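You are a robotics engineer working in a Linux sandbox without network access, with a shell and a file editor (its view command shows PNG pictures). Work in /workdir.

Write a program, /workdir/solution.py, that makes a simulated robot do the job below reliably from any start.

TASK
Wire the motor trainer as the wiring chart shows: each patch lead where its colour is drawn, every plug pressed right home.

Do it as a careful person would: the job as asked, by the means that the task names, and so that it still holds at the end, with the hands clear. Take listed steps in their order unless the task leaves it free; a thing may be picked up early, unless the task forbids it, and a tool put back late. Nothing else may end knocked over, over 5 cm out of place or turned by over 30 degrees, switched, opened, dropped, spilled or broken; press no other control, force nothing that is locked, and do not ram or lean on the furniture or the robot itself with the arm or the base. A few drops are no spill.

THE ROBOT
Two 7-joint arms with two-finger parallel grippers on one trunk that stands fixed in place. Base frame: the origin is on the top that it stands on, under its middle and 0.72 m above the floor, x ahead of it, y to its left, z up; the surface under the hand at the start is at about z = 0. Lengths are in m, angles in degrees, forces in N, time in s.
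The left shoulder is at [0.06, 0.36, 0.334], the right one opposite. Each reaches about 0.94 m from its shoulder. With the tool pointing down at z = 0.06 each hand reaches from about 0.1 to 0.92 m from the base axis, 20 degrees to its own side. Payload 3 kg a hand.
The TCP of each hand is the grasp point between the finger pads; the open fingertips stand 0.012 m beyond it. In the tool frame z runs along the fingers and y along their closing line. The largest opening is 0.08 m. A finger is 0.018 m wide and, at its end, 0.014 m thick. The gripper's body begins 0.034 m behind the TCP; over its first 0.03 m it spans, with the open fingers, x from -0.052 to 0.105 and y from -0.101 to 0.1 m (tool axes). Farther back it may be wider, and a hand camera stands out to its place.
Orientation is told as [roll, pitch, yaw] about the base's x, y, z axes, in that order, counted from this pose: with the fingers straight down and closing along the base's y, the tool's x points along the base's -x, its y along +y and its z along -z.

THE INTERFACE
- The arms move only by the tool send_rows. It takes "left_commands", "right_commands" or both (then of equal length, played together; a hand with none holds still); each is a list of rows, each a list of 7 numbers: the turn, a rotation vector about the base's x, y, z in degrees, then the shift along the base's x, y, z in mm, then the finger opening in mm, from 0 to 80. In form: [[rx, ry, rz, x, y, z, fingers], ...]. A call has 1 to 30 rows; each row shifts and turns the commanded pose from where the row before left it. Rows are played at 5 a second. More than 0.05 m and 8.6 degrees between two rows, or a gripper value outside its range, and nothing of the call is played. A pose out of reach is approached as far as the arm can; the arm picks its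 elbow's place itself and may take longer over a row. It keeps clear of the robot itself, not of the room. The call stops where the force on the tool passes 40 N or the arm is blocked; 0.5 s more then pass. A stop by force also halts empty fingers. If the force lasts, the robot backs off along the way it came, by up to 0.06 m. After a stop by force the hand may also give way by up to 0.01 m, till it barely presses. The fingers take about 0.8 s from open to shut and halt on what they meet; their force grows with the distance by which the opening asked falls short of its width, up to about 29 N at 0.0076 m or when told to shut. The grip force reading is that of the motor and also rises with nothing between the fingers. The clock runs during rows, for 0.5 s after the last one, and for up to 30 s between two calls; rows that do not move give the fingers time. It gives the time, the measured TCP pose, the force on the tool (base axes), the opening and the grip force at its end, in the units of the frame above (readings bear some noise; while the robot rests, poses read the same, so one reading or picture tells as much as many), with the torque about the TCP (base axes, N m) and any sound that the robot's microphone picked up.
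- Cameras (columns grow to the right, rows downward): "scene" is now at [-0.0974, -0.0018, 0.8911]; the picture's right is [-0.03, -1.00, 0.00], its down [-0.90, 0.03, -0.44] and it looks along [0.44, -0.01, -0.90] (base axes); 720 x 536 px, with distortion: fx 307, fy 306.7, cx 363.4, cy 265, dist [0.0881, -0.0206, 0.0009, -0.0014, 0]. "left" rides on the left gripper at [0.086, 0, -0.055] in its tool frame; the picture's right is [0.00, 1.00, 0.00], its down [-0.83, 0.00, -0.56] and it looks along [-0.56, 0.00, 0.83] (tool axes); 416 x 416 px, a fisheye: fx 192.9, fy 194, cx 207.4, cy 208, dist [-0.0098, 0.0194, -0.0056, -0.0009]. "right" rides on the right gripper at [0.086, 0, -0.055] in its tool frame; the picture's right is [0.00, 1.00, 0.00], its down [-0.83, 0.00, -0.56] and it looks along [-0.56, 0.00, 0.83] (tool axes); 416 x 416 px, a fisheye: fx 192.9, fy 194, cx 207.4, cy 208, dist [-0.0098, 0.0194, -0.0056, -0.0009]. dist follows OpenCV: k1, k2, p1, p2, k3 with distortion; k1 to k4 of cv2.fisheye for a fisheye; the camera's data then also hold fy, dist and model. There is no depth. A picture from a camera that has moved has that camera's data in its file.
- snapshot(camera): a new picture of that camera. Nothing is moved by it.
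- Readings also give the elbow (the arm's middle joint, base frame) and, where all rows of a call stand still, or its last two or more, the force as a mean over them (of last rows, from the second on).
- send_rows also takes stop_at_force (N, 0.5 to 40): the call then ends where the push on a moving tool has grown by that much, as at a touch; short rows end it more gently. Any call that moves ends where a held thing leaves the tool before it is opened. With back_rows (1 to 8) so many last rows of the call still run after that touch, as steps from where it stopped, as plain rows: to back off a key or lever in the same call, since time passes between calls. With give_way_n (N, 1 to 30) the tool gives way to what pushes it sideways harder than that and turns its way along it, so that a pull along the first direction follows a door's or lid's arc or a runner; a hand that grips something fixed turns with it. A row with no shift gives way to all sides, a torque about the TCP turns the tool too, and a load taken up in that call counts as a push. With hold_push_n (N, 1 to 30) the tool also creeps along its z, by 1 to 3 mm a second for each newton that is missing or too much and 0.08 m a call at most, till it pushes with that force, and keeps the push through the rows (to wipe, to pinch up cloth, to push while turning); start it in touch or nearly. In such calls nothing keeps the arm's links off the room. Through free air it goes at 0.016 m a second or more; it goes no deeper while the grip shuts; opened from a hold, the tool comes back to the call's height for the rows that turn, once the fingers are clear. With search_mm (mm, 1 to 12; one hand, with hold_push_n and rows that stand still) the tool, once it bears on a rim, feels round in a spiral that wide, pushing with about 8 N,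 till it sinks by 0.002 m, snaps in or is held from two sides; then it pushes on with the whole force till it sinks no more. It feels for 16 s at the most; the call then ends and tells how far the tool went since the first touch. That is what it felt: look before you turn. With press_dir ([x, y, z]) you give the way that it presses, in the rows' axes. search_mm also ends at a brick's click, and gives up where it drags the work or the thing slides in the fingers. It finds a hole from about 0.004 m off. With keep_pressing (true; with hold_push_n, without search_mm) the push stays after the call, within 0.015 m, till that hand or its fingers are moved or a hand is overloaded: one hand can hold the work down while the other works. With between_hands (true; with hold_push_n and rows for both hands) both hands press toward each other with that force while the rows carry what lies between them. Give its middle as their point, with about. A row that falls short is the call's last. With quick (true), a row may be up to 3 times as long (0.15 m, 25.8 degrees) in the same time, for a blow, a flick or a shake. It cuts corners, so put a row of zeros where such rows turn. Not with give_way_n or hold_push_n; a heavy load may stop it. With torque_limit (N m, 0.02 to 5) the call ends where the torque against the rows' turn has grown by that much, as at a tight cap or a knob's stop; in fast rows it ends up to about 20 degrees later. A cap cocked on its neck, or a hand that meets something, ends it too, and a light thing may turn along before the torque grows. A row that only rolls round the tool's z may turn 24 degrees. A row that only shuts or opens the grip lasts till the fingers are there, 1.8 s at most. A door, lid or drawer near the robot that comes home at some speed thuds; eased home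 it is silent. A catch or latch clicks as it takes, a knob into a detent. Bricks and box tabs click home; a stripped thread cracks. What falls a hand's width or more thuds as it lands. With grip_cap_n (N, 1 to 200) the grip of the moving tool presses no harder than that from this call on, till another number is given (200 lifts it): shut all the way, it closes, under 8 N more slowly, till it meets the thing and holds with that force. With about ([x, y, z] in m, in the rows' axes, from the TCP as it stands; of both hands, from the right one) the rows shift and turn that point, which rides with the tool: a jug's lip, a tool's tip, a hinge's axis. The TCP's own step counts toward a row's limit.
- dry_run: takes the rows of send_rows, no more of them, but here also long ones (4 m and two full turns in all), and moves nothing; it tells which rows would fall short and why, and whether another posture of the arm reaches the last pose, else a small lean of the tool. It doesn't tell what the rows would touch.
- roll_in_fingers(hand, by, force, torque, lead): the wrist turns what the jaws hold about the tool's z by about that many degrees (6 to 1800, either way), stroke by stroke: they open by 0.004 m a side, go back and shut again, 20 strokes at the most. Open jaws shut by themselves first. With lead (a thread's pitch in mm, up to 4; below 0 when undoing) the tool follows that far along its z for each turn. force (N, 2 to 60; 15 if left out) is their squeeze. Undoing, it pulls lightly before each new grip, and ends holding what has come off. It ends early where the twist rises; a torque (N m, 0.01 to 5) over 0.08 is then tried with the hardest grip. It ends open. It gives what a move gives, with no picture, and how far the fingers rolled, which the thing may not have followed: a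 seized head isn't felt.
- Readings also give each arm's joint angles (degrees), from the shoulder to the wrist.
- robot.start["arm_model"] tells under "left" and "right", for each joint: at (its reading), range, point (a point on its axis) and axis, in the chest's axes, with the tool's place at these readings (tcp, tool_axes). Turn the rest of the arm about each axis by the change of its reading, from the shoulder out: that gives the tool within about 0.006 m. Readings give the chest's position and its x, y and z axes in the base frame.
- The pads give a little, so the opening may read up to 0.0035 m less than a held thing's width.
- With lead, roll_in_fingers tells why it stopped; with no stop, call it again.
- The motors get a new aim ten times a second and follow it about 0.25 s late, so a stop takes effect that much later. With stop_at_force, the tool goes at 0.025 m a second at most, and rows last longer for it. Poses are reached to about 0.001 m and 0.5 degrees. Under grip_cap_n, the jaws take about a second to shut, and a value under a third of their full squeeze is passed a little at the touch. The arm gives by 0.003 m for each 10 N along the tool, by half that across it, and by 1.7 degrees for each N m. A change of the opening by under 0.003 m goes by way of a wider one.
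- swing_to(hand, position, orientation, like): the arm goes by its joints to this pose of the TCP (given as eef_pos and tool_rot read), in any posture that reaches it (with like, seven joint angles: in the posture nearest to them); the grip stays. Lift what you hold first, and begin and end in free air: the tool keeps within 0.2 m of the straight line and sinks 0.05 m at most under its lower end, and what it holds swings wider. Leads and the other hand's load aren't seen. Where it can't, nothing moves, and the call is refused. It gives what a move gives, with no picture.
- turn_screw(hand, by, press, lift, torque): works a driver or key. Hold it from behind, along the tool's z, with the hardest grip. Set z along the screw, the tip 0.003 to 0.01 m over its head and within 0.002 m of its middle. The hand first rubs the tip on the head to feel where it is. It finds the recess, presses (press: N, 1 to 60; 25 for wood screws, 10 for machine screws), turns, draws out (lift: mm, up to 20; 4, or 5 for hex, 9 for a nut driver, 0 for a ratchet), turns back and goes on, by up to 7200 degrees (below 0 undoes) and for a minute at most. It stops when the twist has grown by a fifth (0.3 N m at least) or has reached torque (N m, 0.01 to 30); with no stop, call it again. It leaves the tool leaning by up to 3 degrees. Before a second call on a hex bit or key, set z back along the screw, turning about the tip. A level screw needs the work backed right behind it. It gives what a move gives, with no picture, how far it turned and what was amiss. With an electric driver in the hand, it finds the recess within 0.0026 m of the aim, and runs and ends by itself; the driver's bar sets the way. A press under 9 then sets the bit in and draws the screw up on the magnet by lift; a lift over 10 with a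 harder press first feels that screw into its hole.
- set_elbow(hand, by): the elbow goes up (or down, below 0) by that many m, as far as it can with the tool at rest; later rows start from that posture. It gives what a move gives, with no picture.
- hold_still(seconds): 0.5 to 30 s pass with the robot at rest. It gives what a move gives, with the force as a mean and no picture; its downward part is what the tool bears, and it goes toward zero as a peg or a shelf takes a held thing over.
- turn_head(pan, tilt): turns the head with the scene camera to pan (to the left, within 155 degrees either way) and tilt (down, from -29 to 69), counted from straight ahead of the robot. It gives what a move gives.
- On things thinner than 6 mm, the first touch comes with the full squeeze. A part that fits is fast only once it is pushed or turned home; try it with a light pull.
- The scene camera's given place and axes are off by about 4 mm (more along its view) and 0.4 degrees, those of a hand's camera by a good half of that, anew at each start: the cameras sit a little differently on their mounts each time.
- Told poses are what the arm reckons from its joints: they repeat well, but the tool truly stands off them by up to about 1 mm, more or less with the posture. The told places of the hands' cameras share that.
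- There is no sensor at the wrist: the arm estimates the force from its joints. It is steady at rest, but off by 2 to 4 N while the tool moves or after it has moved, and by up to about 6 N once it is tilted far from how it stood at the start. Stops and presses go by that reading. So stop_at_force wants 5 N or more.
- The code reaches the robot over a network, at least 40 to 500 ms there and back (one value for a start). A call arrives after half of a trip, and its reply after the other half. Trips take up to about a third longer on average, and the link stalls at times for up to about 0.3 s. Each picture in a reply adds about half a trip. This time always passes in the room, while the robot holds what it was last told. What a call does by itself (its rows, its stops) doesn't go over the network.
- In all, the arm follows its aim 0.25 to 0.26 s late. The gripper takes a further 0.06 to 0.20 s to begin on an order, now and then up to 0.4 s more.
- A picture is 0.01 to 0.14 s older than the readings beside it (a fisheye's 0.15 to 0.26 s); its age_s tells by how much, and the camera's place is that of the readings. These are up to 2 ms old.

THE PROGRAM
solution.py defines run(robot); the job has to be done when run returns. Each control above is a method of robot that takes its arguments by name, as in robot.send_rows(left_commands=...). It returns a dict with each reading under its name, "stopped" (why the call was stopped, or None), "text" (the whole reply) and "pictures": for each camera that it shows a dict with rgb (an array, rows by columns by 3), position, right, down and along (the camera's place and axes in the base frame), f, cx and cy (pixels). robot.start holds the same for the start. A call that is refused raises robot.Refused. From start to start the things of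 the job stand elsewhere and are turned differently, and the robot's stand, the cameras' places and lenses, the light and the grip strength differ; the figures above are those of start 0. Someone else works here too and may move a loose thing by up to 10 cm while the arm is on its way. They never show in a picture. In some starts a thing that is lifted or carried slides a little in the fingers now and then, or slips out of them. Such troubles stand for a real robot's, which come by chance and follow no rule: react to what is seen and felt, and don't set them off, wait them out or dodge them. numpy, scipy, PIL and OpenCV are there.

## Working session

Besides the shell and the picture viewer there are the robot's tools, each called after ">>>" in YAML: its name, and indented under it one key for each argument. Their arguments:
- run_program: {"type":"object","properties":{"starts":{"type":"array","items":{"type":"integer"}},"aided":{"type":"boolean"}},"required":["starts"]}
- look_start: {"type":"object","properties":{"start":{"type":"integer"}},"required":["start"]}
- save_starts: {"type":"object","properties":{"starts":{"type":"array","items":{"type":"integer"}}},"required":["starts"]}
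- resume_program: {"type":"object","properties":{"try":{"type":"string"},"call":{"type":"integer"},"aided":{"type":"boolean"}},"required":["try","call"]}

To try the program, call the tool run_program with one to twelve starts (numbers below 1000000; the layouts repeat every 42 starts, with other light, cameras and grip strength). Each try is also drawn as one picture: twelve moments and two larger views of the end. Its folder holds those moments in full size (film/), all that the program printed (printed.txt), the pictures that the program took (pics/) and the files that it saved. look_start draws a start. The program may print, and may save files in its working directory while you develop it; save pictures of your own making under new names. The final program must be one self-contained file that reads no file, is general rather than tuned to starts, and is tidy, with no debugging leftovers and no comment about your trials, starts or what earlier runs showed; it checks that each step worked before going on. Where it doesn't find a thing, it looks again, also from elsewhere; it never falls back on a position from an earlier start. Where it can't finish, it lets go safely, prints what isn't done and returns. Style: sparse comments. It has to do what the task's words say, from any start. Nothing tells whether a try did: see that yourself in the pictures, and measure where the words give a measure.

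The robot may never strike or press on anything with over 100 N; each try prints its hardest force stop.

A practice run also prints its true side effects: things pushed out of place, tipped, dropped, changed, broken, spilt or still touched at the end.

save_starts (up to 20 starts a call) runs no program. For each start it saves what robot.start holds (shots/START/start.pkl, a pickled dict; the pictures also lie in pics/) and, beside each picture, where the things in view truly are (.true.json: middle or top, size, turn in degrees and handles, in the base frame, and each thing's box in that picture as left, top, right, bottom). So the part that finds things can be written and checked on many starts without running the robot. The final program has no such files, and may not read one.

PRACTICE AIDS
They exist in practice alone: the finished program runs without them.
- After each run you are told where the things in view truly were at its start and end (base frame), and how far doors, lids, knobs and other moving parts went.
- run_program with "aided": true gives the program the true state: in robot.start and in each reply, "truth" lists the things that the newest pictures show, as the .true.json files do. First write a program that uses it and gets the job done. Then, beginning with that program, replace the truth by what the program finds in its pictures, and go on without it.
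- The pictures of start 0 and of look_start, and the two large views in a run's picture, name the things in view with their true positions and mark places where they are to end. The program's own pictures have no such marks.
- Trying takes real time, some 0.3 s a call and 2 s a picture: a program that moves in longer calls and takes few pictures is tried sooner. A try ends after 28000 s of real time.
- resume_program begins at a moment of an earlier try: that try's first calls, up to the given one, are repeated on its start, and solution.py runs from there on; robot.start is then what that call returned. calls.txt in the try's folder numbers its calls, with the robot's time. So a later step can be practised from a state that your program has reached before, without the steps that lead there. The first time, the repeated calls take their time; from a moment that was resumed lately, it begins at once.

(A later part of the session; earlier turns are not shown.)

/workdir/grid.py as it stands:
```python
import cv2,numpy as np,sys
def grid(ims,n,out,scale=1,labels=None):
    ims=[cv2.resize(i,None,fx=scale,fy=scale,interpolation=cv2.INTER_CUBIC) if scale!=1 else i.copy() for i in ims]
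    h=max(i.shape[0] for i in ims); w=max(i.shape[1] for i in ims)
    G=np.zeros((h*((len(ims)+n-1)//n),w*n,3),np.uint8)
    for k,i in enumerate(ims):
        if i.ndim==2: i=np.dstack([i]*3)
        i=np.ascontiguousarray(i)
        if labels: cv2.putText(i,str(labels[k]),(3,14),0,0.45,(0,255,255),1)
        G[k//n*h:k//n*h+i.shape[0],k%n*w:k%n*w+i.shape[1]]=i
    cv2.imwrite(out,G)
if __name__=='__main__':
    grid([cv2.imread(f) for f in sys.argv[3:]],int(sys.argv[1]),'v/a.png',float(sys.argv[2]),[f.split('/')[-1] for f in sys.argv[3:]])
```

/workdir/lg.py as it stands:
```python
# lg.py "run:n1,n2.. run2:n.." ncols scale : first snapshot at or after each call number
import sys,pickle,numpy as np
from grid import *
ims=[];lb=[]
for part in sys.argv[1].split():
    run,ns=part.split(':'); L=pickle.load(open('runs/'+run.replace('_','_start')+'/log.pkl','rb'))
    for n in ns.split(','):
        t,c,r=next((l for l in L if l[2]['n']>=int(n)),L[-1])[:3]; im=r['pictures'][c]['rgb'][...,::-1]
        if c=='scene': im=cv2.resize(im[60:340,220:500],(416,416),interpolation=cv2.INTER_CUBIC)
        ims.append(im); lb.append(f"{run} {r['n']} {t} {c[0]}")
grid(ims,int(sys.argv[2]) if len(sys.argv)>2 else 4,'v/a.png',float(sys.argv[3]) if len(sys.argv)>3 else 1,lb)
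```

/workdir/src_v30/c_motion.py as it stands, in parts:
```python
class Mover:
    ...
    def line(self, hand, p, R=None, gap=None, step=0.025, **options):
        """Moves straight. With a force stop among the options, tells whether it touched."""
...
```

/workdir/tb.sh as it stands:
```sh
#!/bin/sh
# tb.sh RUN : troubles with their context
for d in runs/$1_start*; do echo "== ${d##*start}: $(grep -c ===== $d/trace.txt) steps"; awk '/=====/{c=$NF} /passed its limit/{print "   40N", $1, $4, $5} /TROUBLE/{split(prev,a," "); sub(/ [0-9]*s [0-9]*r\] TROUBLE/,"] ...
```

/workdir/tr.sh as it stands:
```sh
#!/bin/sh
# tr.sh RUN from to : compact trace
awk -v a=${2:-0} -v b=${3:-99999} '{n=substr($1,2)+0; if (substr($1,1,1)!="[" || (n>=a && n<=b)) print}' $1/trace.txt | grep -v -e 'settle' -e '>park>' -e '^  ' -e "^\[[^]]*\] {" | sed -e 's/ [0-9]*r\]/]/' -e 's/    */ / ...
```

>>> run_program:
  starts: [34,35,36,37,39,43,50]

```text
start 34: the program ran to its end; ended at 1376 s after 778 calls; force stops 1, the hardest at 40 N; side effects: none; picture: runs/039_start34/film.png
truly, at the start (base frame, m): red patch lead middle [0.482, 0.192, 0.003]; red banana plug middle [0.407, 0.219, 0.006], turned -98.0 degrees; red banana plug middle [0.403, 0.19, 0.006], turned -98.0 degrees; black patch lead middle [0.273, 0.24, 0.003]; black banana plug middle [0.181, 0.256, 0.006], turned -90.0 degrees; black banana plug middle [0.18, 0.226, 0.006], turned -90.0 degrees; yellow patch lead middle [0.482, 0.347, 0.003]; yellow banana plug middle [0.395, 0.381, 0.006], turned -102.0 degrees; yellow banana plug middle [0.388, 0.352, 0.006], turned -102.0 degrees; blue patch lead middle [0.254, -0.105, 0.003]; blue banana plug middle [0.221, -0.017, 0.006], turned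 -129.0 degrees; blue banana plug middle [0.202, -0.041, 0.006], turned -129.0 degrees; green patch lead middle [0.286, -0.272, 0.003]; green banana plug middle [0.21, -0.217, 0.006], turned -116.0 degrees; green banana plug middle [0.197, -0.244, 0.006], turned -116.0 degrees; orange patch lead middle [0.398, -0.26, 0.003]
truly, at the end (base frame, m): red patch lead middle [0.412, 0.105, 0.061]; red banana plug middle [0.425, 0.042, 0.045], turned -51.0 degrees; red banana plug middle [0.425, 0.098, 0.045], turned -30.0 degrees; black patch lead middle [0.425, 0.09, 0.094]; black banana plug middle [0.381, 0.042, 0.045], turned -73.0 degrees; black banana plug middle [0.387, 0.098, 0.048], turned 2.0 degrees; yellow patch lead middle [0.338, 0.107, 0.064]; yellow banana plug middle [0.329, 0.042, 0.045], turned -26.0 degrees; blue patch lead middle [0.395, -0.05, 0.074]; blue banana plug middle [0.337, -0.064, 0.045], turned -180.0 degrees; blue banana plug middle [0.403, -0.002, 0.045], turned 67.0 degrees; green patch lead middle [0.399, -0.065, 0.083]; orange patch lead middle [0.261, -0.018, 0.048]; orange banana plug middle [0.291, 0.098, 0.045], turned -135.0 degrees; test motor middle [0.445, -0.875, 0.059], turned 0.0 degrees

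start 35: the program ran to its end; ended at 1772 s after 888 calls; force stops 1, the hardest at 40 N; side effects: none; picture: runs/039_start35/film.png
truly, at the start (base frame, m): red patch lead middle [0.227, 0.12, 0.003]; red banana plug middle [0.153, 0.077, 0.006], turned -70.0 degrees; red banana plug middle [0.163, 0.049, 0.006], turned -70.0 degrees; black patch lead middle [0.439, 0.229, 0.003]; black banana plug middle [0.359, 0.279, 0.006], turned -113.0 degrees; black banana plug middle [0.348, 0.251, 0.006], turned -113.0 degrees; yellow patch lead middle [0.303, 0.214, 0.004]; yellow banana plug middle [0.249, 0.214, 0.006], turned -127.0 degrees; yellow banana plug middle [0.231, 0.19, 0.006], turned -127.0 degrees; blue patch lead middle [0.293, -0.12, 0.003]; blue banana plug middle [0.204, -0.096, 0.006], turned -76.0 degrees; blue banana plug middle [0.211, -0.125, 0.006], turned -76.0 degrees; green patch lead middle [0.428, -0.23, 0.003]; green banana plug middle [0.338, -0.202, 0.006], turned -98.0 degrees; green banana plug middle [0.334, -0.232, 0.006], turned -98.0 degrees; orange patch lead middle [0.292, -0.259, 0.002]
truly, at the end (base frame, m): red patch lead middle [0.395, 0.1, 0.064]; red banana plug middle [0.425, 0.042, 0.045], turned -48.0 degrees; red banana plug middle [0.425, 0.098, 0.045], turned -19.0 degrees; black patch lead middle [0.38, 0.114, 0.072]; black banana plug middle [0.381, 0.042, 0.046], turned -89.0 degrees; black banana plug middle [0.387, 0.098, 0.045], turned 0.0 degrees; yellow patch lead middle [0.327, 0.071, 0.067]; yellow banana plug middle [0.329, 0.042, 0.052], turned -178.0 degrees; yellow banana plug middle [0.329, 0.098, 0.045], turned -24.0 degrees; blue patch lead middle [0.388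, -0.066, 0.081]; blue banana plug middle [0.337, -0.064, 0.045], turned -172.0 degrees; blue banana plug middle [0.403, -0.002, 0.045], turned -9.0 degrees; green patch lead middle [0.353, -0.064, 0.064]; green banana plug middle [0.381, -0.064, 0.045], turned 179.0 degrees; green banana plug middle [0.355, -0.002, 0.045], turned -61.0 degrees; orange patch lead middle [0.257, -0.005, 0.047]
no room over socket COUNT
the fingers met something over socket IN

start 36: the program ran to its end; ended at 1338 s after 735 calls; force stops 1, the hardest at 40 N; side effects: none; picture: runs/039_start36/film.png
truly, at the start (base frame, m): red patch lead middle [0.24, 0.155, 0.003]; red banana plug middle [0.153, 0.126, 0.006], turned -68.0 degrees; red banana plug middle [0.164, 0.098, 0.006], turned -68.0 degrees; black patch lead middle [0.298, 0.223, 0.003]; black banana plug middle [0.212, 0.186, 0.006], turned -58.0 degrees; black banana plug middle [0.228, 0.161, 0.006], turned -58.0 degrees; yellow patch lead middle [0.407, 0.338, 0.003]; yellow banana plug middle [0.317, 0.363, 0.006], turned -97.0 degrees; yellow banana plug middle [0.313, 0.333, 0.006], turned -97.0 degrees; blue patch lead middle [0.269, -0.167, 0.003]; blue banana plug middle [0.201, -0.106, 0.006], turned -128.0 degrees; blue banana plug middle [0.182, -0.129, 0.006], turned -128.0 degrees; green patch lead middle [0.371, -0.226, 0.003]; green banana plug middle [0.28, -0.205, 0.006], turned -94.0 degrees; green banana plug middle [0.278, -0.235, 0.006], turned -94.0 degrees; orange patch lead middle [0.447, -0.286, 0.002]
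truly, at the end (base frame, m): red patch lead middle [0.428, 0.048, 0.066]; red banana plug middle [0.425, 0.098, 0.045], turned 16.0 degrees; red banana plug middle [0.425, 0.042, 0.045], turned 2.0 degrees; black patch lead middle [0.371, 0.109, 0.064]; black banana plug middle [0.381, 0.042, 0.045], turned -86.0 degrees; black banana plug middle [0.387, 0.098, 0.045], turned 0.0 degrees; yellow patch lead middle [0.376, 0.089, 0.083]; yellow banana plug middle [0.329, 0.098, 0.045], turned -75.0 degrees; yellow banana plug middle [0.329, 0.042, 0.045], turned 27.0 degrees; blue patch lead middle [0.392, -0.05, 0.064]; blue banana plug middle [0.403, -0.002, 0.045], turned 178.0 degrees; blue banana plug middle [0.337, -0.064, 0.045], turned -165.0 degrees; green patch lead middle [0.352, -0.067, 0.065]; green banana plug middle [0.381, -0.064, 0.045], turned 180.0 degrees; green banana plug middle [0.355, -0.002, 0.045], turned -61.0 degrees; orange patch lead middle [0.329, -0.017, 0.092]

start 37: the program ran to its end; ended at 2257 s after 1263 calls; force stops 1, the hardest at 40 N; side effects: blue patch lead a on the floor; blue patch lead b on the floor; picture: runs/039_start37/film.png
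truly, at the start (base frame, m): red patch lead middle [0.288, 0.158, 0.003]; red banana plug middle [0.197, 0.159, 0.006], turned -88.0 degrees; red banana plug middle [0.198, 0.129, 0.006], turned -88.0 degrees; black patch lead middle [0.305, 0.198, 0.003]; black banana plug middle [0.227, 0.231, 0.006], turned -123.0 degrees; black banana plug middle [0.211, 0.206, 0.006], turned -123.0 degrees; yellow patch lead middle [0.301, 0.342, 0.003]; yellow banana plug middle [0.212, 0.312, 0.006], turned -63.0 degrees; yellow banana plug middle [0.226, 0.286, 0.006], turned -63.0 degrees; blue patch lead middle [0.224, -0.069, 0.003]; blue banana plug middle [0.147, -0.042, 0.006], turned -59.0 degrees; blue banana plug middle [0.162, -0.067, 0.006], turned -59.0 degrees; green patch lead middle [0.325, -0.13, 0.003]; green banana plug middle [0.23, -0.138, 0.006], turned -64.0 degrees; green banana plug middle [0.244, -0.165, 0.006], turned -64.0 degrees; orange patch lead middle [0.381, -0.251, 0.002]
truly, at the end (base frame, m): red patch lead middle [0.423, 0.057, 0.07]; red banana plug middle [0.425, 0.098, 0.045], turned -43.0 degrees; red banana plug middle [0.425, 0.042, 0.045], turned -37.0 degrees; black patch lead middle [0.355, 0.098, 0.064]; black banana plug middle [0.381, 0.042, 0.045], turned -75.0 degrees; black banana plug middle [0.387, 0.098, 0.045], turned -15.0 degrees; yellow patch lead middle [0.362, 0.104, 0.075]; yellow banana plug middle [0.329, 0.042, 0.045], turned -93.0 degrees; yellow banana plug middle [0.329, 0.098, 0.045], turned -2.0 degrees; green patch lead middle [0.353, -0.033, 0.064]; green banana plug middle [0.355, -0.002, 0.045], turned -148.0 degrees; green banana plug middle [0.381, -0.064, 0.045], turned -165.0 degrees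; orange patch lead middle [0.338, -0.012, 0.084]; orange banana plug middle [0.291, 0.098, 0.045], turned -129.0 degrees; orange banana plug middle [0.293, -0.064, 0.045], turned -165.0 degrees; test motor middle [0.445, -0.875, 0.059], turned 0.0 degrees
the fingers met something beside the red plug
no free way for the right arm
the fingers met something beside the orange plug
the blue lead cannot be taken anywhere
the blue lead cannot be taken anywhere
the blue lead cannot be taken anywhere
the blue lead cannot be taken anywhere
the blue lead cannot be taken anywhere
the blue lead cannot be taken anywhere
the blue lead cannot be taken anywhere
the blue lead cannot be taken anywhere
Not done: the blue lead does not join A and M2.

start 39: the program ran to its end; ended at 2135 s after 1014 calls; force stops 3, the hardest at 44 N; side effects: none; picture: runs/039_start39/film.png
truly, at the start (base frame, m): red patch lead middle [0.301, 0.161, 0.003]; red banana plug middle [0.217, 0.176, 0.006], turned -108.0 degrees; red banana plug middle [0.208, 0.147, 0.006], turned -108.0 degrees; black patch lead middle [0.41, 0.245, 0.003]; black banana plug middle [0.318, 0.264, 0.006], turned -92.0 degrees; black banana plug middle [0.317, 0.234, 0.006], turned -92.0 degrees; yellow patch lead middle [0.237, 0.228, 0.003]; yellow banana plug middle [0.154, 0.27, 0.006], turned -108.0 degrees; yellow banana plug middle [0.144, 0.242, 0.006], turned -108.0 degrees; blue patch lead middle [0.367, -0.153, 0.003]; blue banana plug middle [0.277, -0.132, 0.006], turned -94.0 degrees; blue banana plug middle [0.275, -0.161, 0.006], turned -94.0 degrees; green patch lead middle [0.372, -0.23, 0.003]; green banana plug middle [0.282, -0.204, 0.006], turned -97.0 degrees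; green banana plug middle [0.279, -0.234, 0.006], turned -97.0 degrees; orange patch lead middle [0.276, -0.226, 0.005]
truly, at the end (base frame, m): red patch lead middle [0.439, 0.056, 0.065]; red banana plug middle [0.425, 0.042, 0.045], turned -7.0 degrees; red banana plug middle [0.425, 0.098, 0.045], turned 0.0 degrees; black patch lead middle [0.403, 0.109, 0.072]; black banana plug middle [0.387, 0.098, 0.045], turned 1.0 degrees; black banana plug middle [0.381, 0.042, 0.045], turned -13.0 degrees; yellow patch lead middle [0.351, 0.108, 0.072]; yellow banana plug middle [0.329, 0.042, 0.045], turned -47.0 degrees; yellow banana plug middle [0.329, 0.098, 0.045], turned -1.0 degrees; blue patch lead middle [0.392, -0.068, 0.053]; blue banana plug middle [0.403, -0.002, 0.045], turned 133.0 degrees; blue banana plug middle [0.337, -0.064, 0.045], turned -134.0 degrees; green patch lead middle [0.371, -0.072, 0.062]; green banana plug middle [0.381, -0.064, 0.045], turned -89.0 degrees; green banana plug middle [0.355, -0.002, 0.045], turned -104.0 degrees; orange patch lead middle [0.312, 0.02, 0.062]
the right arm did not get where it was sent
the right arm did not get where it was sent

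start 43: the program ran to its end; ended at 1417 s after 746 calls; force stops 0; side effects: none; picture: runs/039_start43/film.png
truly, at the start (base frame, m): red patch lead middle [0.278, 0.164, 0.003]; red banana plug middle [0.199, 0.197, 0.006], turned -122.0 degrees; red banana plug middle [0.183, 0.172, 0.006], turned -122.0 degrees; black patch lead middle [0.277, 0.247, 0.005]; black banana plug middle [0.186, 0.274, 0.006], turned -92.0 degrees; black banana plug middle [0.185, 0.244, 0.006], turned -92.0 degrees; yellow patch lead middle [0.351, 0.318, 0.003]; yellow banana plug middle [0.259, 0.299, 0.006], turned -69.0 degrees; yellow banana plug middle [0.27, 0.271, 0.006], turned -69.0 degrees; blue patch lead middle [0.247, -0.093, 0.003]; blue banana plug middle [0.187, -0.033, 0.006], turned -88.0 degrees; blue banana plug middle [0.188, -0.063, 0.006], turned -88.0 degrees; green patch lead middle [0.259, -0.208, 0.003]; green banana plug middle [0.19, -0.146, 0.006], turned -124.0 degrees; green banana plug middle [0.173, -0.17, 0.006], turned -124.0 degrees; orange patch lead middle [0.369, -0.292, 0.002]
truly, at the end (base frame, m): red patch lead middle [0.466, 0.075, 0.097]; red banana plug middle [0.425, 0.042, 0.045], turned -46.0 degrees; red banana plug middle [0.425, 0.098, 0.045], turned -15.0 degrees; black patch lead middle [0.374, 0.116, 0.077]; black banana plug middle [0.381, 0.042, 0.045], turned -94.0 degrees; yellow patch lead middle [0.356, 0.108, 0.064]; yellow banana plug middle [0.329, 0.098, 0.045], turned -18.0 degrees; blue patch lead middle [0.378, -0.015, 0.061]; green patch lead middle [0.409, -0.041, 0.082]; green banana plug middle [0.381, -0.064, 0.045], turned -165.0 degrees; orange patch lead middle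 [0.339, 0.012, 0.071]; orange banana plug middle [0.293, -0.064, 0.045], turned -165.0 degrees; orange banana plug middle [0.291, 0.098, 0.045], turned -80.0 degrees; test motor middle [0.445, -0.875, 0.059], turned 0.0 degrees
the fingers met something beside the black plug

start 50: the program ran to its end; ended at 1565 s after 781 calls; force stops 0; side effects: none; picture: runs/039_start50/film.png
truly, at the start (base frame, m): red patch lead middle [0.225, 0.068, 0.006]; red banana plug middle [0.165, 0.075, 0.006], turned -129.0 degrees; red banana plug middle [0.146, 0.052, 0.006], turned -129.0 degrees; black patch lead middle [0.295, 0.19, 0.003]; black banana plug middle [0.205, 0.217, 0.006], turned -97.0 degrees; black banana plug middle [0.202, 0.187, 0.006], turned -97.0 degrees; yellow patch lead middle [0.28, 0.258, 0.003]; yellow banana plug middle [0.215, 0.325, 0.006], turned -127.0 degrees; yellow banana plug middle [0.197, 0.301, 0.006], turned -127.0 degrees; blue patch lead middle [0.224, -0.078, 0.003]; blue banana plug middle [0.15, -0.027, 0.006], turned -87.0 degrees; blue banana plug middle [0.152, -0.057, 0.006], turned -87.0 degrees; green patch lead middle [0.259, -0.217, 0.003]; green banana plug middle [0.171, -0.184, 0.006], turned -101.0 degrees; green banana plug middle [0.166, -0.214, 0.006], turned -101.0 degrees; orange patch lead middle [0.419, -0.402, 0.002]
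truly, at the end (base frame, m): red patch lead middle [0.413, 0.062, 0.074]; red banana plug middle [0.425, 0.098, 0.045], turned -15.0 degrees; red banana plug middle [0.425, 0.042, 0.045], turned -39.0 degrees; black patch lead middle [0.403, 0.082, 0.074]; black banana plug middle [0.381, 0.042, 0.045], turned -102.0 degrees; black banana plug middle [0.387, 0.098, 0.045], turned 1.0 degrees; yellow patch lead middle [0.349, 0.115, 0.075]; yellow banana plug middle [0.329, 0.098, 0.045], turned 2.0 degrees; yellow banana plug middle [0.329, 0.042, 0.045], turned 1.0 degrees; blue patch lead middle [0.394, -0.07, 0.073]; blue banana plug middle [0.337, -0.064, 0.045], turned -179.0 degrees; blue banana plug middle [0.403, -0.002, 0.045], turned 43.0 degrees; green patch lead middle [0.351, -0.07, 0.064]; green banana plug middle [0.381, -0.064, 0.045], turned 180.0 degrees; green banana plug middle [0.355, -0.002, 0.045], turned -59.0 degrees; orange patch lead middle [0.26, -0.017, 0.067]
no room over socket COUNT
```

```bash
cd /workdir; sh tb.sh 039 | cut -c1-200; grep -c "ease>line.*stopped" runs/039*/trace.txt; grep -E "=====|cost|felt|short|TROUBLE|pop|ease.*stopped|CROSS|\] (0 V|GND) black" runs/039_start34/trace.txt | cut -c1-150
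```

```text
== 34: 15 steps
   40N [710 insert>press>line l
== 35: 14 steps
orange [788] no room over socket COUNT < hand_over>park>swing
   40N [843 insert>press>line l
orange [853] the fingers met something over socket IN < press_again>take_seated>line
== 36: 13 steps
   40N [90 insert>press>line l
== 37: 25 steps
   40N [320 insert>press>line l
red [341] the fingers met something beside the red plug < pick>line
blue [507] no free way for the right arm < hand_over>ease>line
blue [509] no free way for the right arm < recover>withdraw>grip
blue [510] no free way for the right arm < recover>withdraw>grip
blue [511] no free way for the right arm < recover>withdraw>grip
orange [719] the fingers met something beside the orange plug < pick>line
blue [883] the blue lead cannot be taken anywhere < snap
blue [932] the blue lead cannot be taken anywhere < snap
blue [983] the blue lead cannot be taken anywhere < snap
blue [1037] the blue lead cannot be taken anywhere < snap
blue [1088] the blue lead cannot be taken anywhere < snap
== 39: 17 steps
   40N [459 insert>draw_in>line r
orange [459] the right arm did not get where it was sent < insert>draw_in>line
   40N [523 insert>draw_in>swing>line r
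orange [523] the right arm did not get where it was sent < insert>draw_in>swing>line
   40N [527 recover>put_down>swing>line r
orange [527] the right arm did not get where it was sent < recover>put_down>swing>line
== 43: 15 steps
black [496] the fingers met something beside the black plug < pick>line
== 50: 16 steps
orange [694] no room over socket COUNT < hand_over>park>swing
runs/039_start34/trace.txt:0
runs/039_start35/trace.txt:0
runs/039_start36/trace.txt:0
runs/039_start37/trace.txt:0
runs/039_start39/trace.txt:2
runs/039_start43/trace.txt:0
runs/039_start50/trace.txt:0
[50 79s 92r] CROSS black 1 red 1
[50 79s 92r] ===== red
[50 79s 92r] cost 1.143039884502417 +12
[85 143s 210r] felt [-0.0016 -0.0016]
[87 146s 215r] short [-0.0001  0.0007 -0.    ] True
[103 171s 241r] CROSS black 1 red 1
[103 171s 241r] ===== red
[103 171s 241r] cost 3.240954251191922 None
[134 221s 286r] CROSS black 1.5 red 1
[134 221s 286r] ===== red
[134 221s 286r] cost 1.4774461549192437 V+
[167 277s 354r] felt [-0.0011 -0.0012]
[169 280s 358r] short [-0.0001  0.0006  0.0001] True
[181 300s 371r] ===== blue
[181 300s 371r] cost 1.5007052888433932 M2
[219 374s 447r] felt [-0.0005 -0.0004]
[221 377s 451r] short [-0.0004  0.0007 -0.0001] True
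[236 399s 466r] CROSS orange 3 blue 1
[236 399s 466r] ===== blue
[236 399s 467r] cost 1.1381816705687766 A
[269 455s 551r] felt [-0.0007 -0.0004]
[271 458s 557r] short [ 0.0011 -0.     -0.0001] True
[287 484s 584r] CROSS orange 1 green 3
[296 501s 599r] ===== orange
[296 501s 600r] cost 3.52513779250798 ENC
[334 580s 712r] felt [-0.0013 -0.0011]
[336 583s 717r] short [-0.0005  0.001  -0.0002] True
[348 604s 736r] ===== orange
[348 604s 736r] cost 1.1929759203339834 COUNT
[383 663s 823r] felt [-0.003 -0.003]
[385 666s 828r] short [ 0.0017 -0.0002  0.0001] True
[400 697s 850r] ===== black
[400 697s 851r] cost 3.951794804482349 None
[433 756s 897r] ===== green
[433 756s 897r] cost 4.20375749442205 None
[462 804s 938r] ===== yellow
[462 804s 938r] cost 1.8046847669290635 PWM
[496 866s 1024r] felt [-0.0021 -0.002 ]
[498 868s 1028r] short [0.0004 0.0013 0.0001] True
[510 889s 1043r] ===== yellow
[510 889s 1043r] cost 1.814976116771797 IN
[545 953s 1098r] felt [0.0006 0.0008]
[547 956s 1101r] short [-0.0002  0.0001  0.0004] True
[564 987s 1118r] ===== green
[564 987s 1119r] cost 1.0732250498534612 M1
[598 1052s 1184r] felt [-0.0009 -0.0009]
[600 1054s 1187r] short [ 0.0013 -0.      0.0156] False
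[601 1058s 1194r] short [-0.0007  0.0009 -0.0003] True
[613 1078s 1209r] ===== green
[613 1078s 1209r] cost 0.963998032038214 B
[647 1137s 1266r] felt [-0.0014 -0.0013]
[649 1140s 1269r] short [ 0.0015 -0.0006  0.0003] True
[665 1173s 1288r] ===== black
[665 1173s 1289r] cost 0.9589451465758548 0 V
[699 1237s 1367r] felt [-0.0013 -0.0014]
[701 1240s 1372r] short [0.0022 0.001  0.0027] True
[702 1241s 1374r] short [0.002  0.0009 0.0026] True
[703 1242s 1376r]     insert>press>pull>line l [0.3866, 0.0986, 0.0733] [0, 0, 45] F [-0.1, 2.5, -1.7] gap 0.0111 heard: pop 
[708 1252s 1399r] short [-0.0009  0.0003  0.0155] False
[709 1257s 1411r] short [0.0019 0.0003 0.0022] False
[710 1258s 1413r] short [0.0021 0.0008 0.0006] True
[722 1278s 1428r] ===== black
[722 1278s 1429r] cost 1.0521431140562896 GND
[755 1334s 1481r] felt [0.0012 0.0013]
[757 1337s 1485r] short [-0.0002  0.0016  0.0001] True
[772 1362s 1500r] GND black 0.39 1 2.32
[772 1362s 1500r] 0 V black 0.37 2 2.2
```

```bash
cd /workdir && sh tr.sh runs/039_start34 690 716 190; sh tr.sh runs/039_start35 770 870 170 | grep -v "swing\|settle"; python3 lg.py "039_34:692,704,715,765,768,771 039_35:775,800,830,848,870,880" 4 1.0
```

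```text
[690 1224s] insert>trail>through l [0.3936, 0.1123, 0.1258] [0, 0, 45] F [0.2, 3.1, -1.1] gap 0.0111 
[691 1225s] insert>trail>through l [0.3856, 0.0977, 0.1372] [0, 0, 45] F [-0.2, 1.8, -0.9] gap 0.0111 
[692 1227s] insert>feel_home>line l [0.3848, 0.0977, 0.0862] [0, 0, 45] F [-1.0, 0.6, 0.4] gap 0.0111 
[693 1227s] snap 94 left insert>feel_home
[694 1228s] insert>feel_home>line l [0.3955, 0.0891, 0.085] [0, 0, 45] F [-1.3, 2.1, -0.6] gap 0.0111 
[695 1231s] insert>feel_home>line l [0.3963, 0.0891, 0.0707] [0, 0, 45] F [-0.4, 1.4, 1.3] gap 0.0111 the force on the tool changed by as much as was asked; the 
[696 1232s] insert>feel_home>line l [0.3961, 0.0889, 0.078] [0, 0, 45] F [0.0, 3.3, -1.9] gap 0.0111 
[697 1233s] insert>feel_home>line l [0.3709, 0.0982, 0.0842] [0, 0, 45] F [1.3, 0.8, -0.9] gap 0.0111 
[698 1236s] insert>feel_home>line l [0.371, 0.098, 0.0706] [0, 0, 45] F [-1.2, 1.5, -1.0] gap 0.0111 the force on the tool changed by as much as was asked; the 
[699 1237s] insert>feel_home>line l [0.3709, 0.0983, 0.0783] [0, 0, 45] F [0.2, 2.3, -0.9] gap 0.0111 
[699 1237s] felt [-0.0013 -0.0014]
[700 1238s] insert>press>line l [0.3845, 0.0977, 0.0761] [0, 0, 45] F [-1.1, 0.9, -0.9] gap 0.0111 
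[701 1240s] insert>press>line l [0.3877, 0.0983, 0.0573] [0, 0, 45] F [0.7, 2.6, 3.8] gap 0.0111 heard: snap the force on the tool changed by as much as was asked; the c
[701 1240s] short [0.0022 0.001  0.0027] True
[702 1241s] insert>press>line l [0.3875, 0.0982, 0.0572] [0, 0, 45] F [2.1, 2.8, 2.6] gap 0.0111 the force on the tool changed by as much as was asked; the c
[702 1241s] short [0.002  0.0009 0.0026] True
[703 1242s] insert>press>pull>line l [0.3866, 0.0986, 0.0733] [0, 0, 45] F [-0.1, 2.5, -1.7] gap 0.0111 heard: pop 
[704 1248s] insert>sweep>through l [0.368, 0.0914, 0.0705] [0, 0, 45] F [-0.1, 2.9, -0.3] gap 0.0111 
[705 1250s] insert>sweep>through l [0.3849, 0.0979, 0.0739] [0, 0, 45] F [-0.7, 1.5, -1.9] gap 0.0111 
[706 1250s] snap 95 left insert
[706 1250s] 
[707 1251s] insert>press>line l [0.3849, 0.0979, 0.0753] [0, 0, 45] F [-1.6, 2.3, -1.6] gap 0.0111 
[708 1252s] insert>press>line l [0.3846, 0.0976, 0.0701] [0, 0, 45] F [-0.1, 1.0, 1.4] gap 0.0111 the force on the tool changed by as much as was asked; the c
[708 1252s] short [-0.0009  0.0003  0.0155] False
[709 1257s] insert>press l [0.3874, 0.0976, 0.0568] [0, 0, 45] F [-0.5, 2.3, 1.2] gap 0.0111 it sank and bears again, or is held from two sides; the comm
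[709 1257s] short [0.0019 0.0003 0.0022] False
[710 1258s] insert>press>line l [0.3876, 0.0981, 0.0552] [0, 0, 45] F [0.0, 1.0, 1.8] gap 0.0111 heard: snap the force on the tool passed its limit at 40 N (the readings
[710 1258s] short [0.0021 0.0008 0.0006] True
[711 1260s] insert>let_go>grip l [0.3876, 0.0982, 0.0556] [0, 0, 45] F [-0.2, 2.0, 1.4] gap 0.0201 
[712 1262s] insert>let_go>ease>line l [0.3876, 0.0977, 0.0797] [0, 0, 45] F [-0.1, 1.5, -1.9] gap 0.0201 
[713 1264s] insert>let_go>ease>line l [0.3666, 0.0767, 0.1151] [0, 0, 45] F [-0.7, 1.1, -1.2] gap 0.0201 
[714 1270s] insert>let_go>rise>ease>line l [0.3657, 0.0767, 0.265] [0, 0, 45] F [-0.8, 2.0, -2.1] gap 0.0201 
[716 1271s] snap 96 left insert>let_go
[770 1525s] pick>grip r [0.4042, -0.2944, 0.0147] [0, 4, 123] F [0.3, -2.2, 0.5] gap 0.0027 
[771 1527s] pick>line r [0.4031, -0.2919, 0.0549] [0, 4, 123] F [-0.8, -0.7, 0.5] gap 0.0027 
[772 1528s] pick>rise>line r [0.4036, -0.2911, 0.1102] [0, 4, 123] F [0.3, -1.8, 0.5] gap 0.0027 
[775 1535s] hand_over>grip l [0.2078, 0.8948, 0.412] [-2, 4, 61] F [1.1, -0.5, -2.2] gap 0.0256 
[780 1544s] snap 109 left hand_over
[780 1544s] in hand [-0.0017  0.0015  0.0399] 0.7185543417867255
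[780 1544s] roll -135
[781 1546s] hand_over>line l [0.2615, -0.1598, 0.227] [-16, 39, 101] F [0.2, -0.7, -1.0] gap 0.0256 
[782 1548s] hand_over>line l [0.2715, -0.1662, 0.1955] [-16, 39, 101] F [0.2, -0.8, -0.7] gap 0.0256 
[783 1550s] hand_over>line l [0.2805, -0.1713, 0.1645] [-16, 39, 101] F [-0.5, -0.9, -1.7] gap 0.0256 
[784 1551s] hand_over>grip l [0.2806, -0.1711, 0.1646] [-16, 39, 101] F [0.2, -0.6, -1.1] gap 0.0108 
[785 1552s] hand_over>grip r [0.3003, -0.1925, 0.1444] [25, -46, 127] F [-0.2, 0.2, 0.7] gap 0.0217 
[786 1556s] hand_over>ease>line r [0.3444, -0.2088, 0.1821] [25, -46, 127] F [0.4, 0.3, 0.8] gap 0.0217 
[788 1561s] TROUBLE no room over socket COUNT
[790 1570s] recover>put_down>line l [0.3934, -0.2382, 0.0523] [0, -30, -58] F [0.0, -1.0, -0.9] gap 0.0108 
[791 1572s] recover>put_down>line l [0.3931, -0.2378, 0.0369] [0, -30, -58] F [0.3, -1.7, -0.8] gap 0.0108 
[792 1573s] recover>put_down>let_go>grip l [0.3931, -0.2378, 0.0369] [0, -30, -58] F [0.3, -1.6, -1.1] gap 0.0199 
[793 1575s] recover>put_down>let_go>ease>line l [0.393, -0.2378, 0.0619] [0, -30, -58] F [0.8, -1.0, -2.0] gap 0.0199 
[794 1579s] recover>put_down>let_go>rise>ease>line l [0.3931, -0.2376, 0.1405] [0, -30, -58] F [-1.0, -1.3, -3.1] gap 0.0199 
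[796 1580s] snap 110 left recover>put_down>let_go
[797 1583s] recover>withdraw>ease>line l [0.3798, -0.2164, 0.183] [0, -30, -58] F [0.9, -2.4, -1.8] gap 0.0199 
[798 1588s] recover>withdraw>rise>ease>line l [0.3799, -0.2169, 0.2998] [0, -30, -58] F [0.6, -2.1, -0.8] gap 0.0199 
[799 1590s] recover>withdraw>grip l [0.3797, -0.217, 0.2999] [0, -30, -58] F [0.1, -1.7, -0.8] gap 0.0787 
[806 1605s] snap 111 right choose>locate>survey
[809 1610s] snap 112 right choose>locate>survey
[809 1610s] ===== orange
[809 1610s] orange [(([ 0.4221, -0.3007,  0.0073]), ([0.572 , 0.819 , 0.0457]), 0.75)]
[809 1610s] cost 1.3264175242237335 COUNT
[812 1616s] snap 113 right aim_at
[813 1617s] pick>line r [0.4298, -0.29, 0.0363] [0, -9, -126] F [-0.9, -1.1, 1.5] gap 0.0217 
[814 1619s] pick>line r [0.4298, -0.2895, 0.0149] [0, -9, -126] F [-0.2, -2.0, 1.2] gap 0.0217 
[815 1620s] pick>grip r [0.4298, -0.2896, 0.0149] [0, -9, -126] F [-0.2, -1.6, 1.1] gap 0.0027 
[816 1622s] pick>line r [0.4298, -0.2909, 0.0548] [0, -9, -126] F [0.4, -2.0, -1.0] gap 0.0027 
[817 1623s] pick>rise>line r [0.4291, -0.29, 0.0698] [0, -9, -126] F [-0.8, -0.8, -0.9] gap 0.0027 
[819 1629s] hand_over>grip l [0.2081, 0.895, 0.4122] [-3, 4, 61] F [1.2, -3.0, -1.3] gap 0.0264 
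[823 1635s] snap 114 left hand_over
[823 1635s] in hand [0.0017 0.0018 0.0039] 0.7460303767189513
[823 1635s] roll 135
[824 1638s] hand_over>line l [0.426, -0.0782, 0.2215] [45, 44, 157] F [0.0, -1.0, 0.2] gap 0.0264 
[825 1639s] hand_over>line l [0.4227, -0.1001, 0.1964] [45, 44, 158] F [0.8, -0.1, 1.8] gap 0.0264 
[826 1641s] hand_over>line l [0.4197, -0.1207, 0.172] [45, 44, 158] F [-1.5, -1.4, 0.1] gap 0.0264 
[827 1643s] hand_over>grip l [0.4192, -0.121, 0.1727] [45, 44, 158] F [-1.6, -3.0, 3.4] gap 0.011 
[828 1644s] hand_over>grip r [0.4251, -0.154, 0.1642] [-10, -40, 104] F [0.2, 1.0, -0.4] gap 0.0217 
[829 1647s] hand_over>ease>line r [0.4237, -0.1936, 0.2103] [-10, -40, 104] F [0.1, 0.0, -0.2] gap 0.0217 
[833 1663s] insert>draw_in>line l [0.2912, 0.0973, 0.1361] [0, 0, -60] F [0.8, -1.7, -0.9] gap 0.0108 
[834 1665s] insert>feel_home>line l [0.2918, 0.0981, 0.0853] [0, 0, -60] F [-0.2, -3.3, -0.9] gap 0.0108 
[835 1665s] snap 115 left insert>feel_home
[836 1666s] insert>feel_home>line l [0.2851, 0.0867, 0.0853] [0, 0, -60] F [-0.4, -1.1, -1.7] gap 0.0108 
[837 1669s] insert>feel_home>line l [0.2849, 0.0863, 0.0726] [0, 0, -60] F [0.7, -1.5, -0.1] gap 0.0108 the force on the tool changed by as much as was asked; the 
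[838 1670s] insert>feel_home>line l [0.2844, 0.0865, 0.0801] [0, 0, -60] F [-0.3, -0.5, -1.7] gap 0.0108 
[839 1671s] insert>feel_home>line l [0.2783, 0.104, 0.085] [0, 0, -60] F [0.1, -2.4, -0.9] gap 0.0108 
[840 1674s] insert>feel_home>line l [0.2785, 0.1034, 0.0727] [0, 0, -60] F [0.3, -2.8, 0.1] gap 0.0108 the force on the tool changed by as much as was asked; the 
[841 1675s] insert>feel_home>line l [0.2782, 0.1036, 0.08] [0, 0, -60] F [-1.9, -2.6, -1.9] gap 0.0108 
[841 1675s] felt [0.0006 0.0007]
[842 1676s] insert>press>line l [0.292, 0.0982, 0.0786] [0, 0, -60] F [-2.1, -1.7, -0.9] gap 0.0108 
[843 1678s] insert>press>line l [0.2911, 0.0979, 0.0568] [0, 0, -60] F [-0.7, -1.6, 0.5] gap 0.0108 heard: snap the force on the tool passed its limit at 40 N (the readin
[843 1678s] short [-0.0003 -0.0015  0.0002] True
[844 1680s] insert>let_go>grip l [0.291, 0.0978, 0.0569] [0, 0, -60] F [-1.4, -1.5, 0.7] gap 0.0198 
[845 1681s] insert>let_go>ease>line l [0.2916, 0.0978, 0.0819] [0, 0, -60] F [-1.9, -1.8, -2.9] gap 0.0199 
[846 1684s] insert>let_go>ease>line l [0.2763, 0.1238, 0.1163] [0, 0, -60] F [-0.7, -0.4, -0.6] gap 0.0199 
[847 1693s] insert>let_go>rise>ease>line l [0.2758, 0.124, 0.3125] [0, 0, -60] F [1.2, -0.8, -2.0] gap 0.0199 
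[849 1694s] snap 116 left insert>let_go
[850 1695s] press_again>take_seated>grip l [0.2757, 0.1241, 0.3121] [0, 0, -60] F [1.3, -1.1, -2.2] gap 0.0199 
[852 1702s] press_again>take_seated>line l [0.3295, 0.0431, 0.0963] [0, 0, 105] F [0.1, -0.9, -0.7] gap 0.0199 
[853 1704s] press_again>take_seated>line l [0.3294, 0.0432, 0.0795] [0, 0, 105] F [-0.8, -2.4, -1.2] gap 0.0199 the force on the tool changed by as much as was asked; the
[853 1704s] TROUBLE the fingers met something over socket IN
[854 1707s] recover>withdraw>ease>line l [0.3289, 0.0432, 0.1293] [0, 0, 105] F [-0.5, -2.0, -1.2] gap 0.0199 
[855 1708s] recover>withdraw>rise>ease>line l [0.3293, 0.0433, 0.1401] [0, 0, 105] F [-0.3, -1.6, -2.4] gap 0.0199 
[856 1709s] recover>withdraw>grip l [0.3294, 0.0433, 0.1401] [0, 0, 105] F [-0.5, -1.9, -2.2] gap 0.0792 
[860 1720s] press_again>take_seated>grip l [0.2077, 0.8948, 0.4125] [-2, 4, 61] F [-0.5, -2.8, -1.2] gap 0.0196 
[864 1728s] press_again>take_seated>line l [0.3293, 0.0992, 0.0961] [0, 0, -90] F [0.6, -2.4, -1.8] gap 0.0196 
[865 1730s] press_again>take_seated>line l [0.3295, 0.0992, 0.0586] [0, 0, -90] F [-1.1, -1.8, 0.5] gap 0.0196 
[866 1731s] press_again>take_seated>grip l [0.3294, 0.0991, 0.0587] [0, 0, -90] F [-0.5, -2.1, -0.1] gap 0.0116 
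[867 1732s] press_again>line l [0.3292, 0.099, 0.0584] [0, 0, -90] F [-1.2, -1.1, 0.0] gap 0.0116 the force on the tool changed by as much as was asked; the c
[868 1734s] press_again>let_go>grip l [0.3292, 0.099, 0.0587] [0, 0, -90] F [-0.9, -1.3, 0.3] gap 0.0205 
[869 1736s] press_again>let_go>ease>line l [0.3295, 0.0997, 0.0833] [0, 0, -90] F [-0.4, -1.3, -2.3] gap 0.0205 
[870 1738s] press_again>let_go>ease>line l [0.3296, 0.1296, 0.1187] [0, 0, -90] F [-0.9, -2.2, -1.8] gap 0.0205 
```

View /workdir/v/a.png

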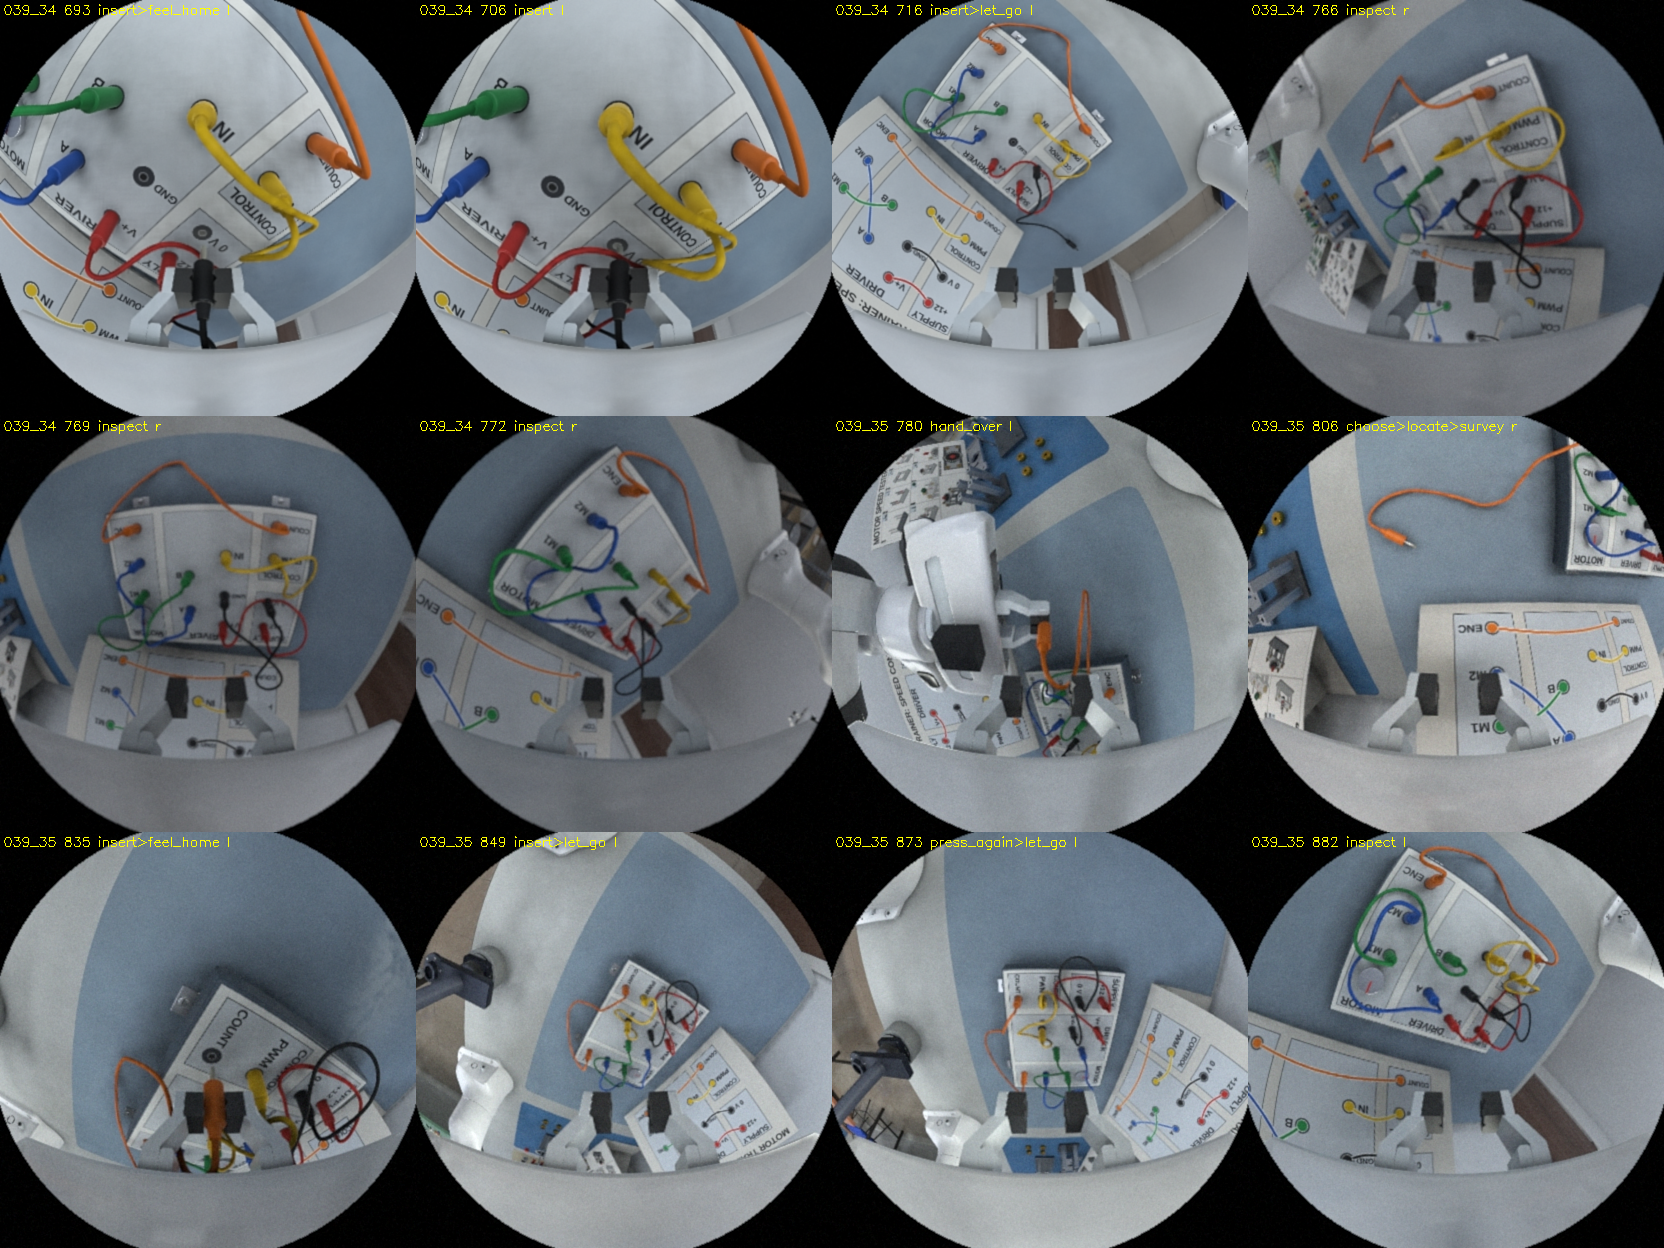

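```bash
cd /workdir && grep -n -E "=====|pop|inspect" runs/039_start35/trace.txt | grep -v "swing\|settle" | cut -c1-150 | head -40;  grep -E "\] (IN|PWM) yellow" runs/039_start35/trace.txt
```

```text
58:[53 82s 93r] ===== yellow
139:[123 216s 260r] ===== yellow
185:[162 288s 345r]     insert>let_go>ease>line r [0.3283, 0.0113, 0.115] [0, 0, 90] F [-0.8, 0.1, -2.1] gap 0.0196 heard: pop 
191:[168 301s 353r] snap 30 right inspect
194:[171 305s 355r] snap 31 right inspect
197:[174 309s 358r] snap 32 right inspect
216:[180 316s 364r] ===== blue
288:[243 431s 468r] ===== blue
350:[297 539s 597r] ===== green
409:[349 643s 752r] ===== green
576:[478 968s 1158r] ===== red
647:[541 1091s 1251r] ===== red
703:[590 1180s 1332r] ===== black
758:[638 1272s 1426r] ===== black
816:[689 1372s 1515r] ===== orange
845:[715 1418s 1551r] ===== orange
900:[763 1513s 1662r] ===== orange
952:[809 1610s 1735r] ===== orange
1026:[876 1750s 1905r] snap 118 left inspect
1029:[879 1754s 1909r] snap 119 left inspect
1032:[882 1758s 1912r] snap 120 left inspect
[174 309s 358r] IN yellow 0.35 1 2.49
[174 309s 358r] PWM yellow 0.59 2 1.4
[882 1758s 1912r] IN yellow 0.55 5 1.66
[882 1758s 1912r] PWM yellow 0.58 2 1.56
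```

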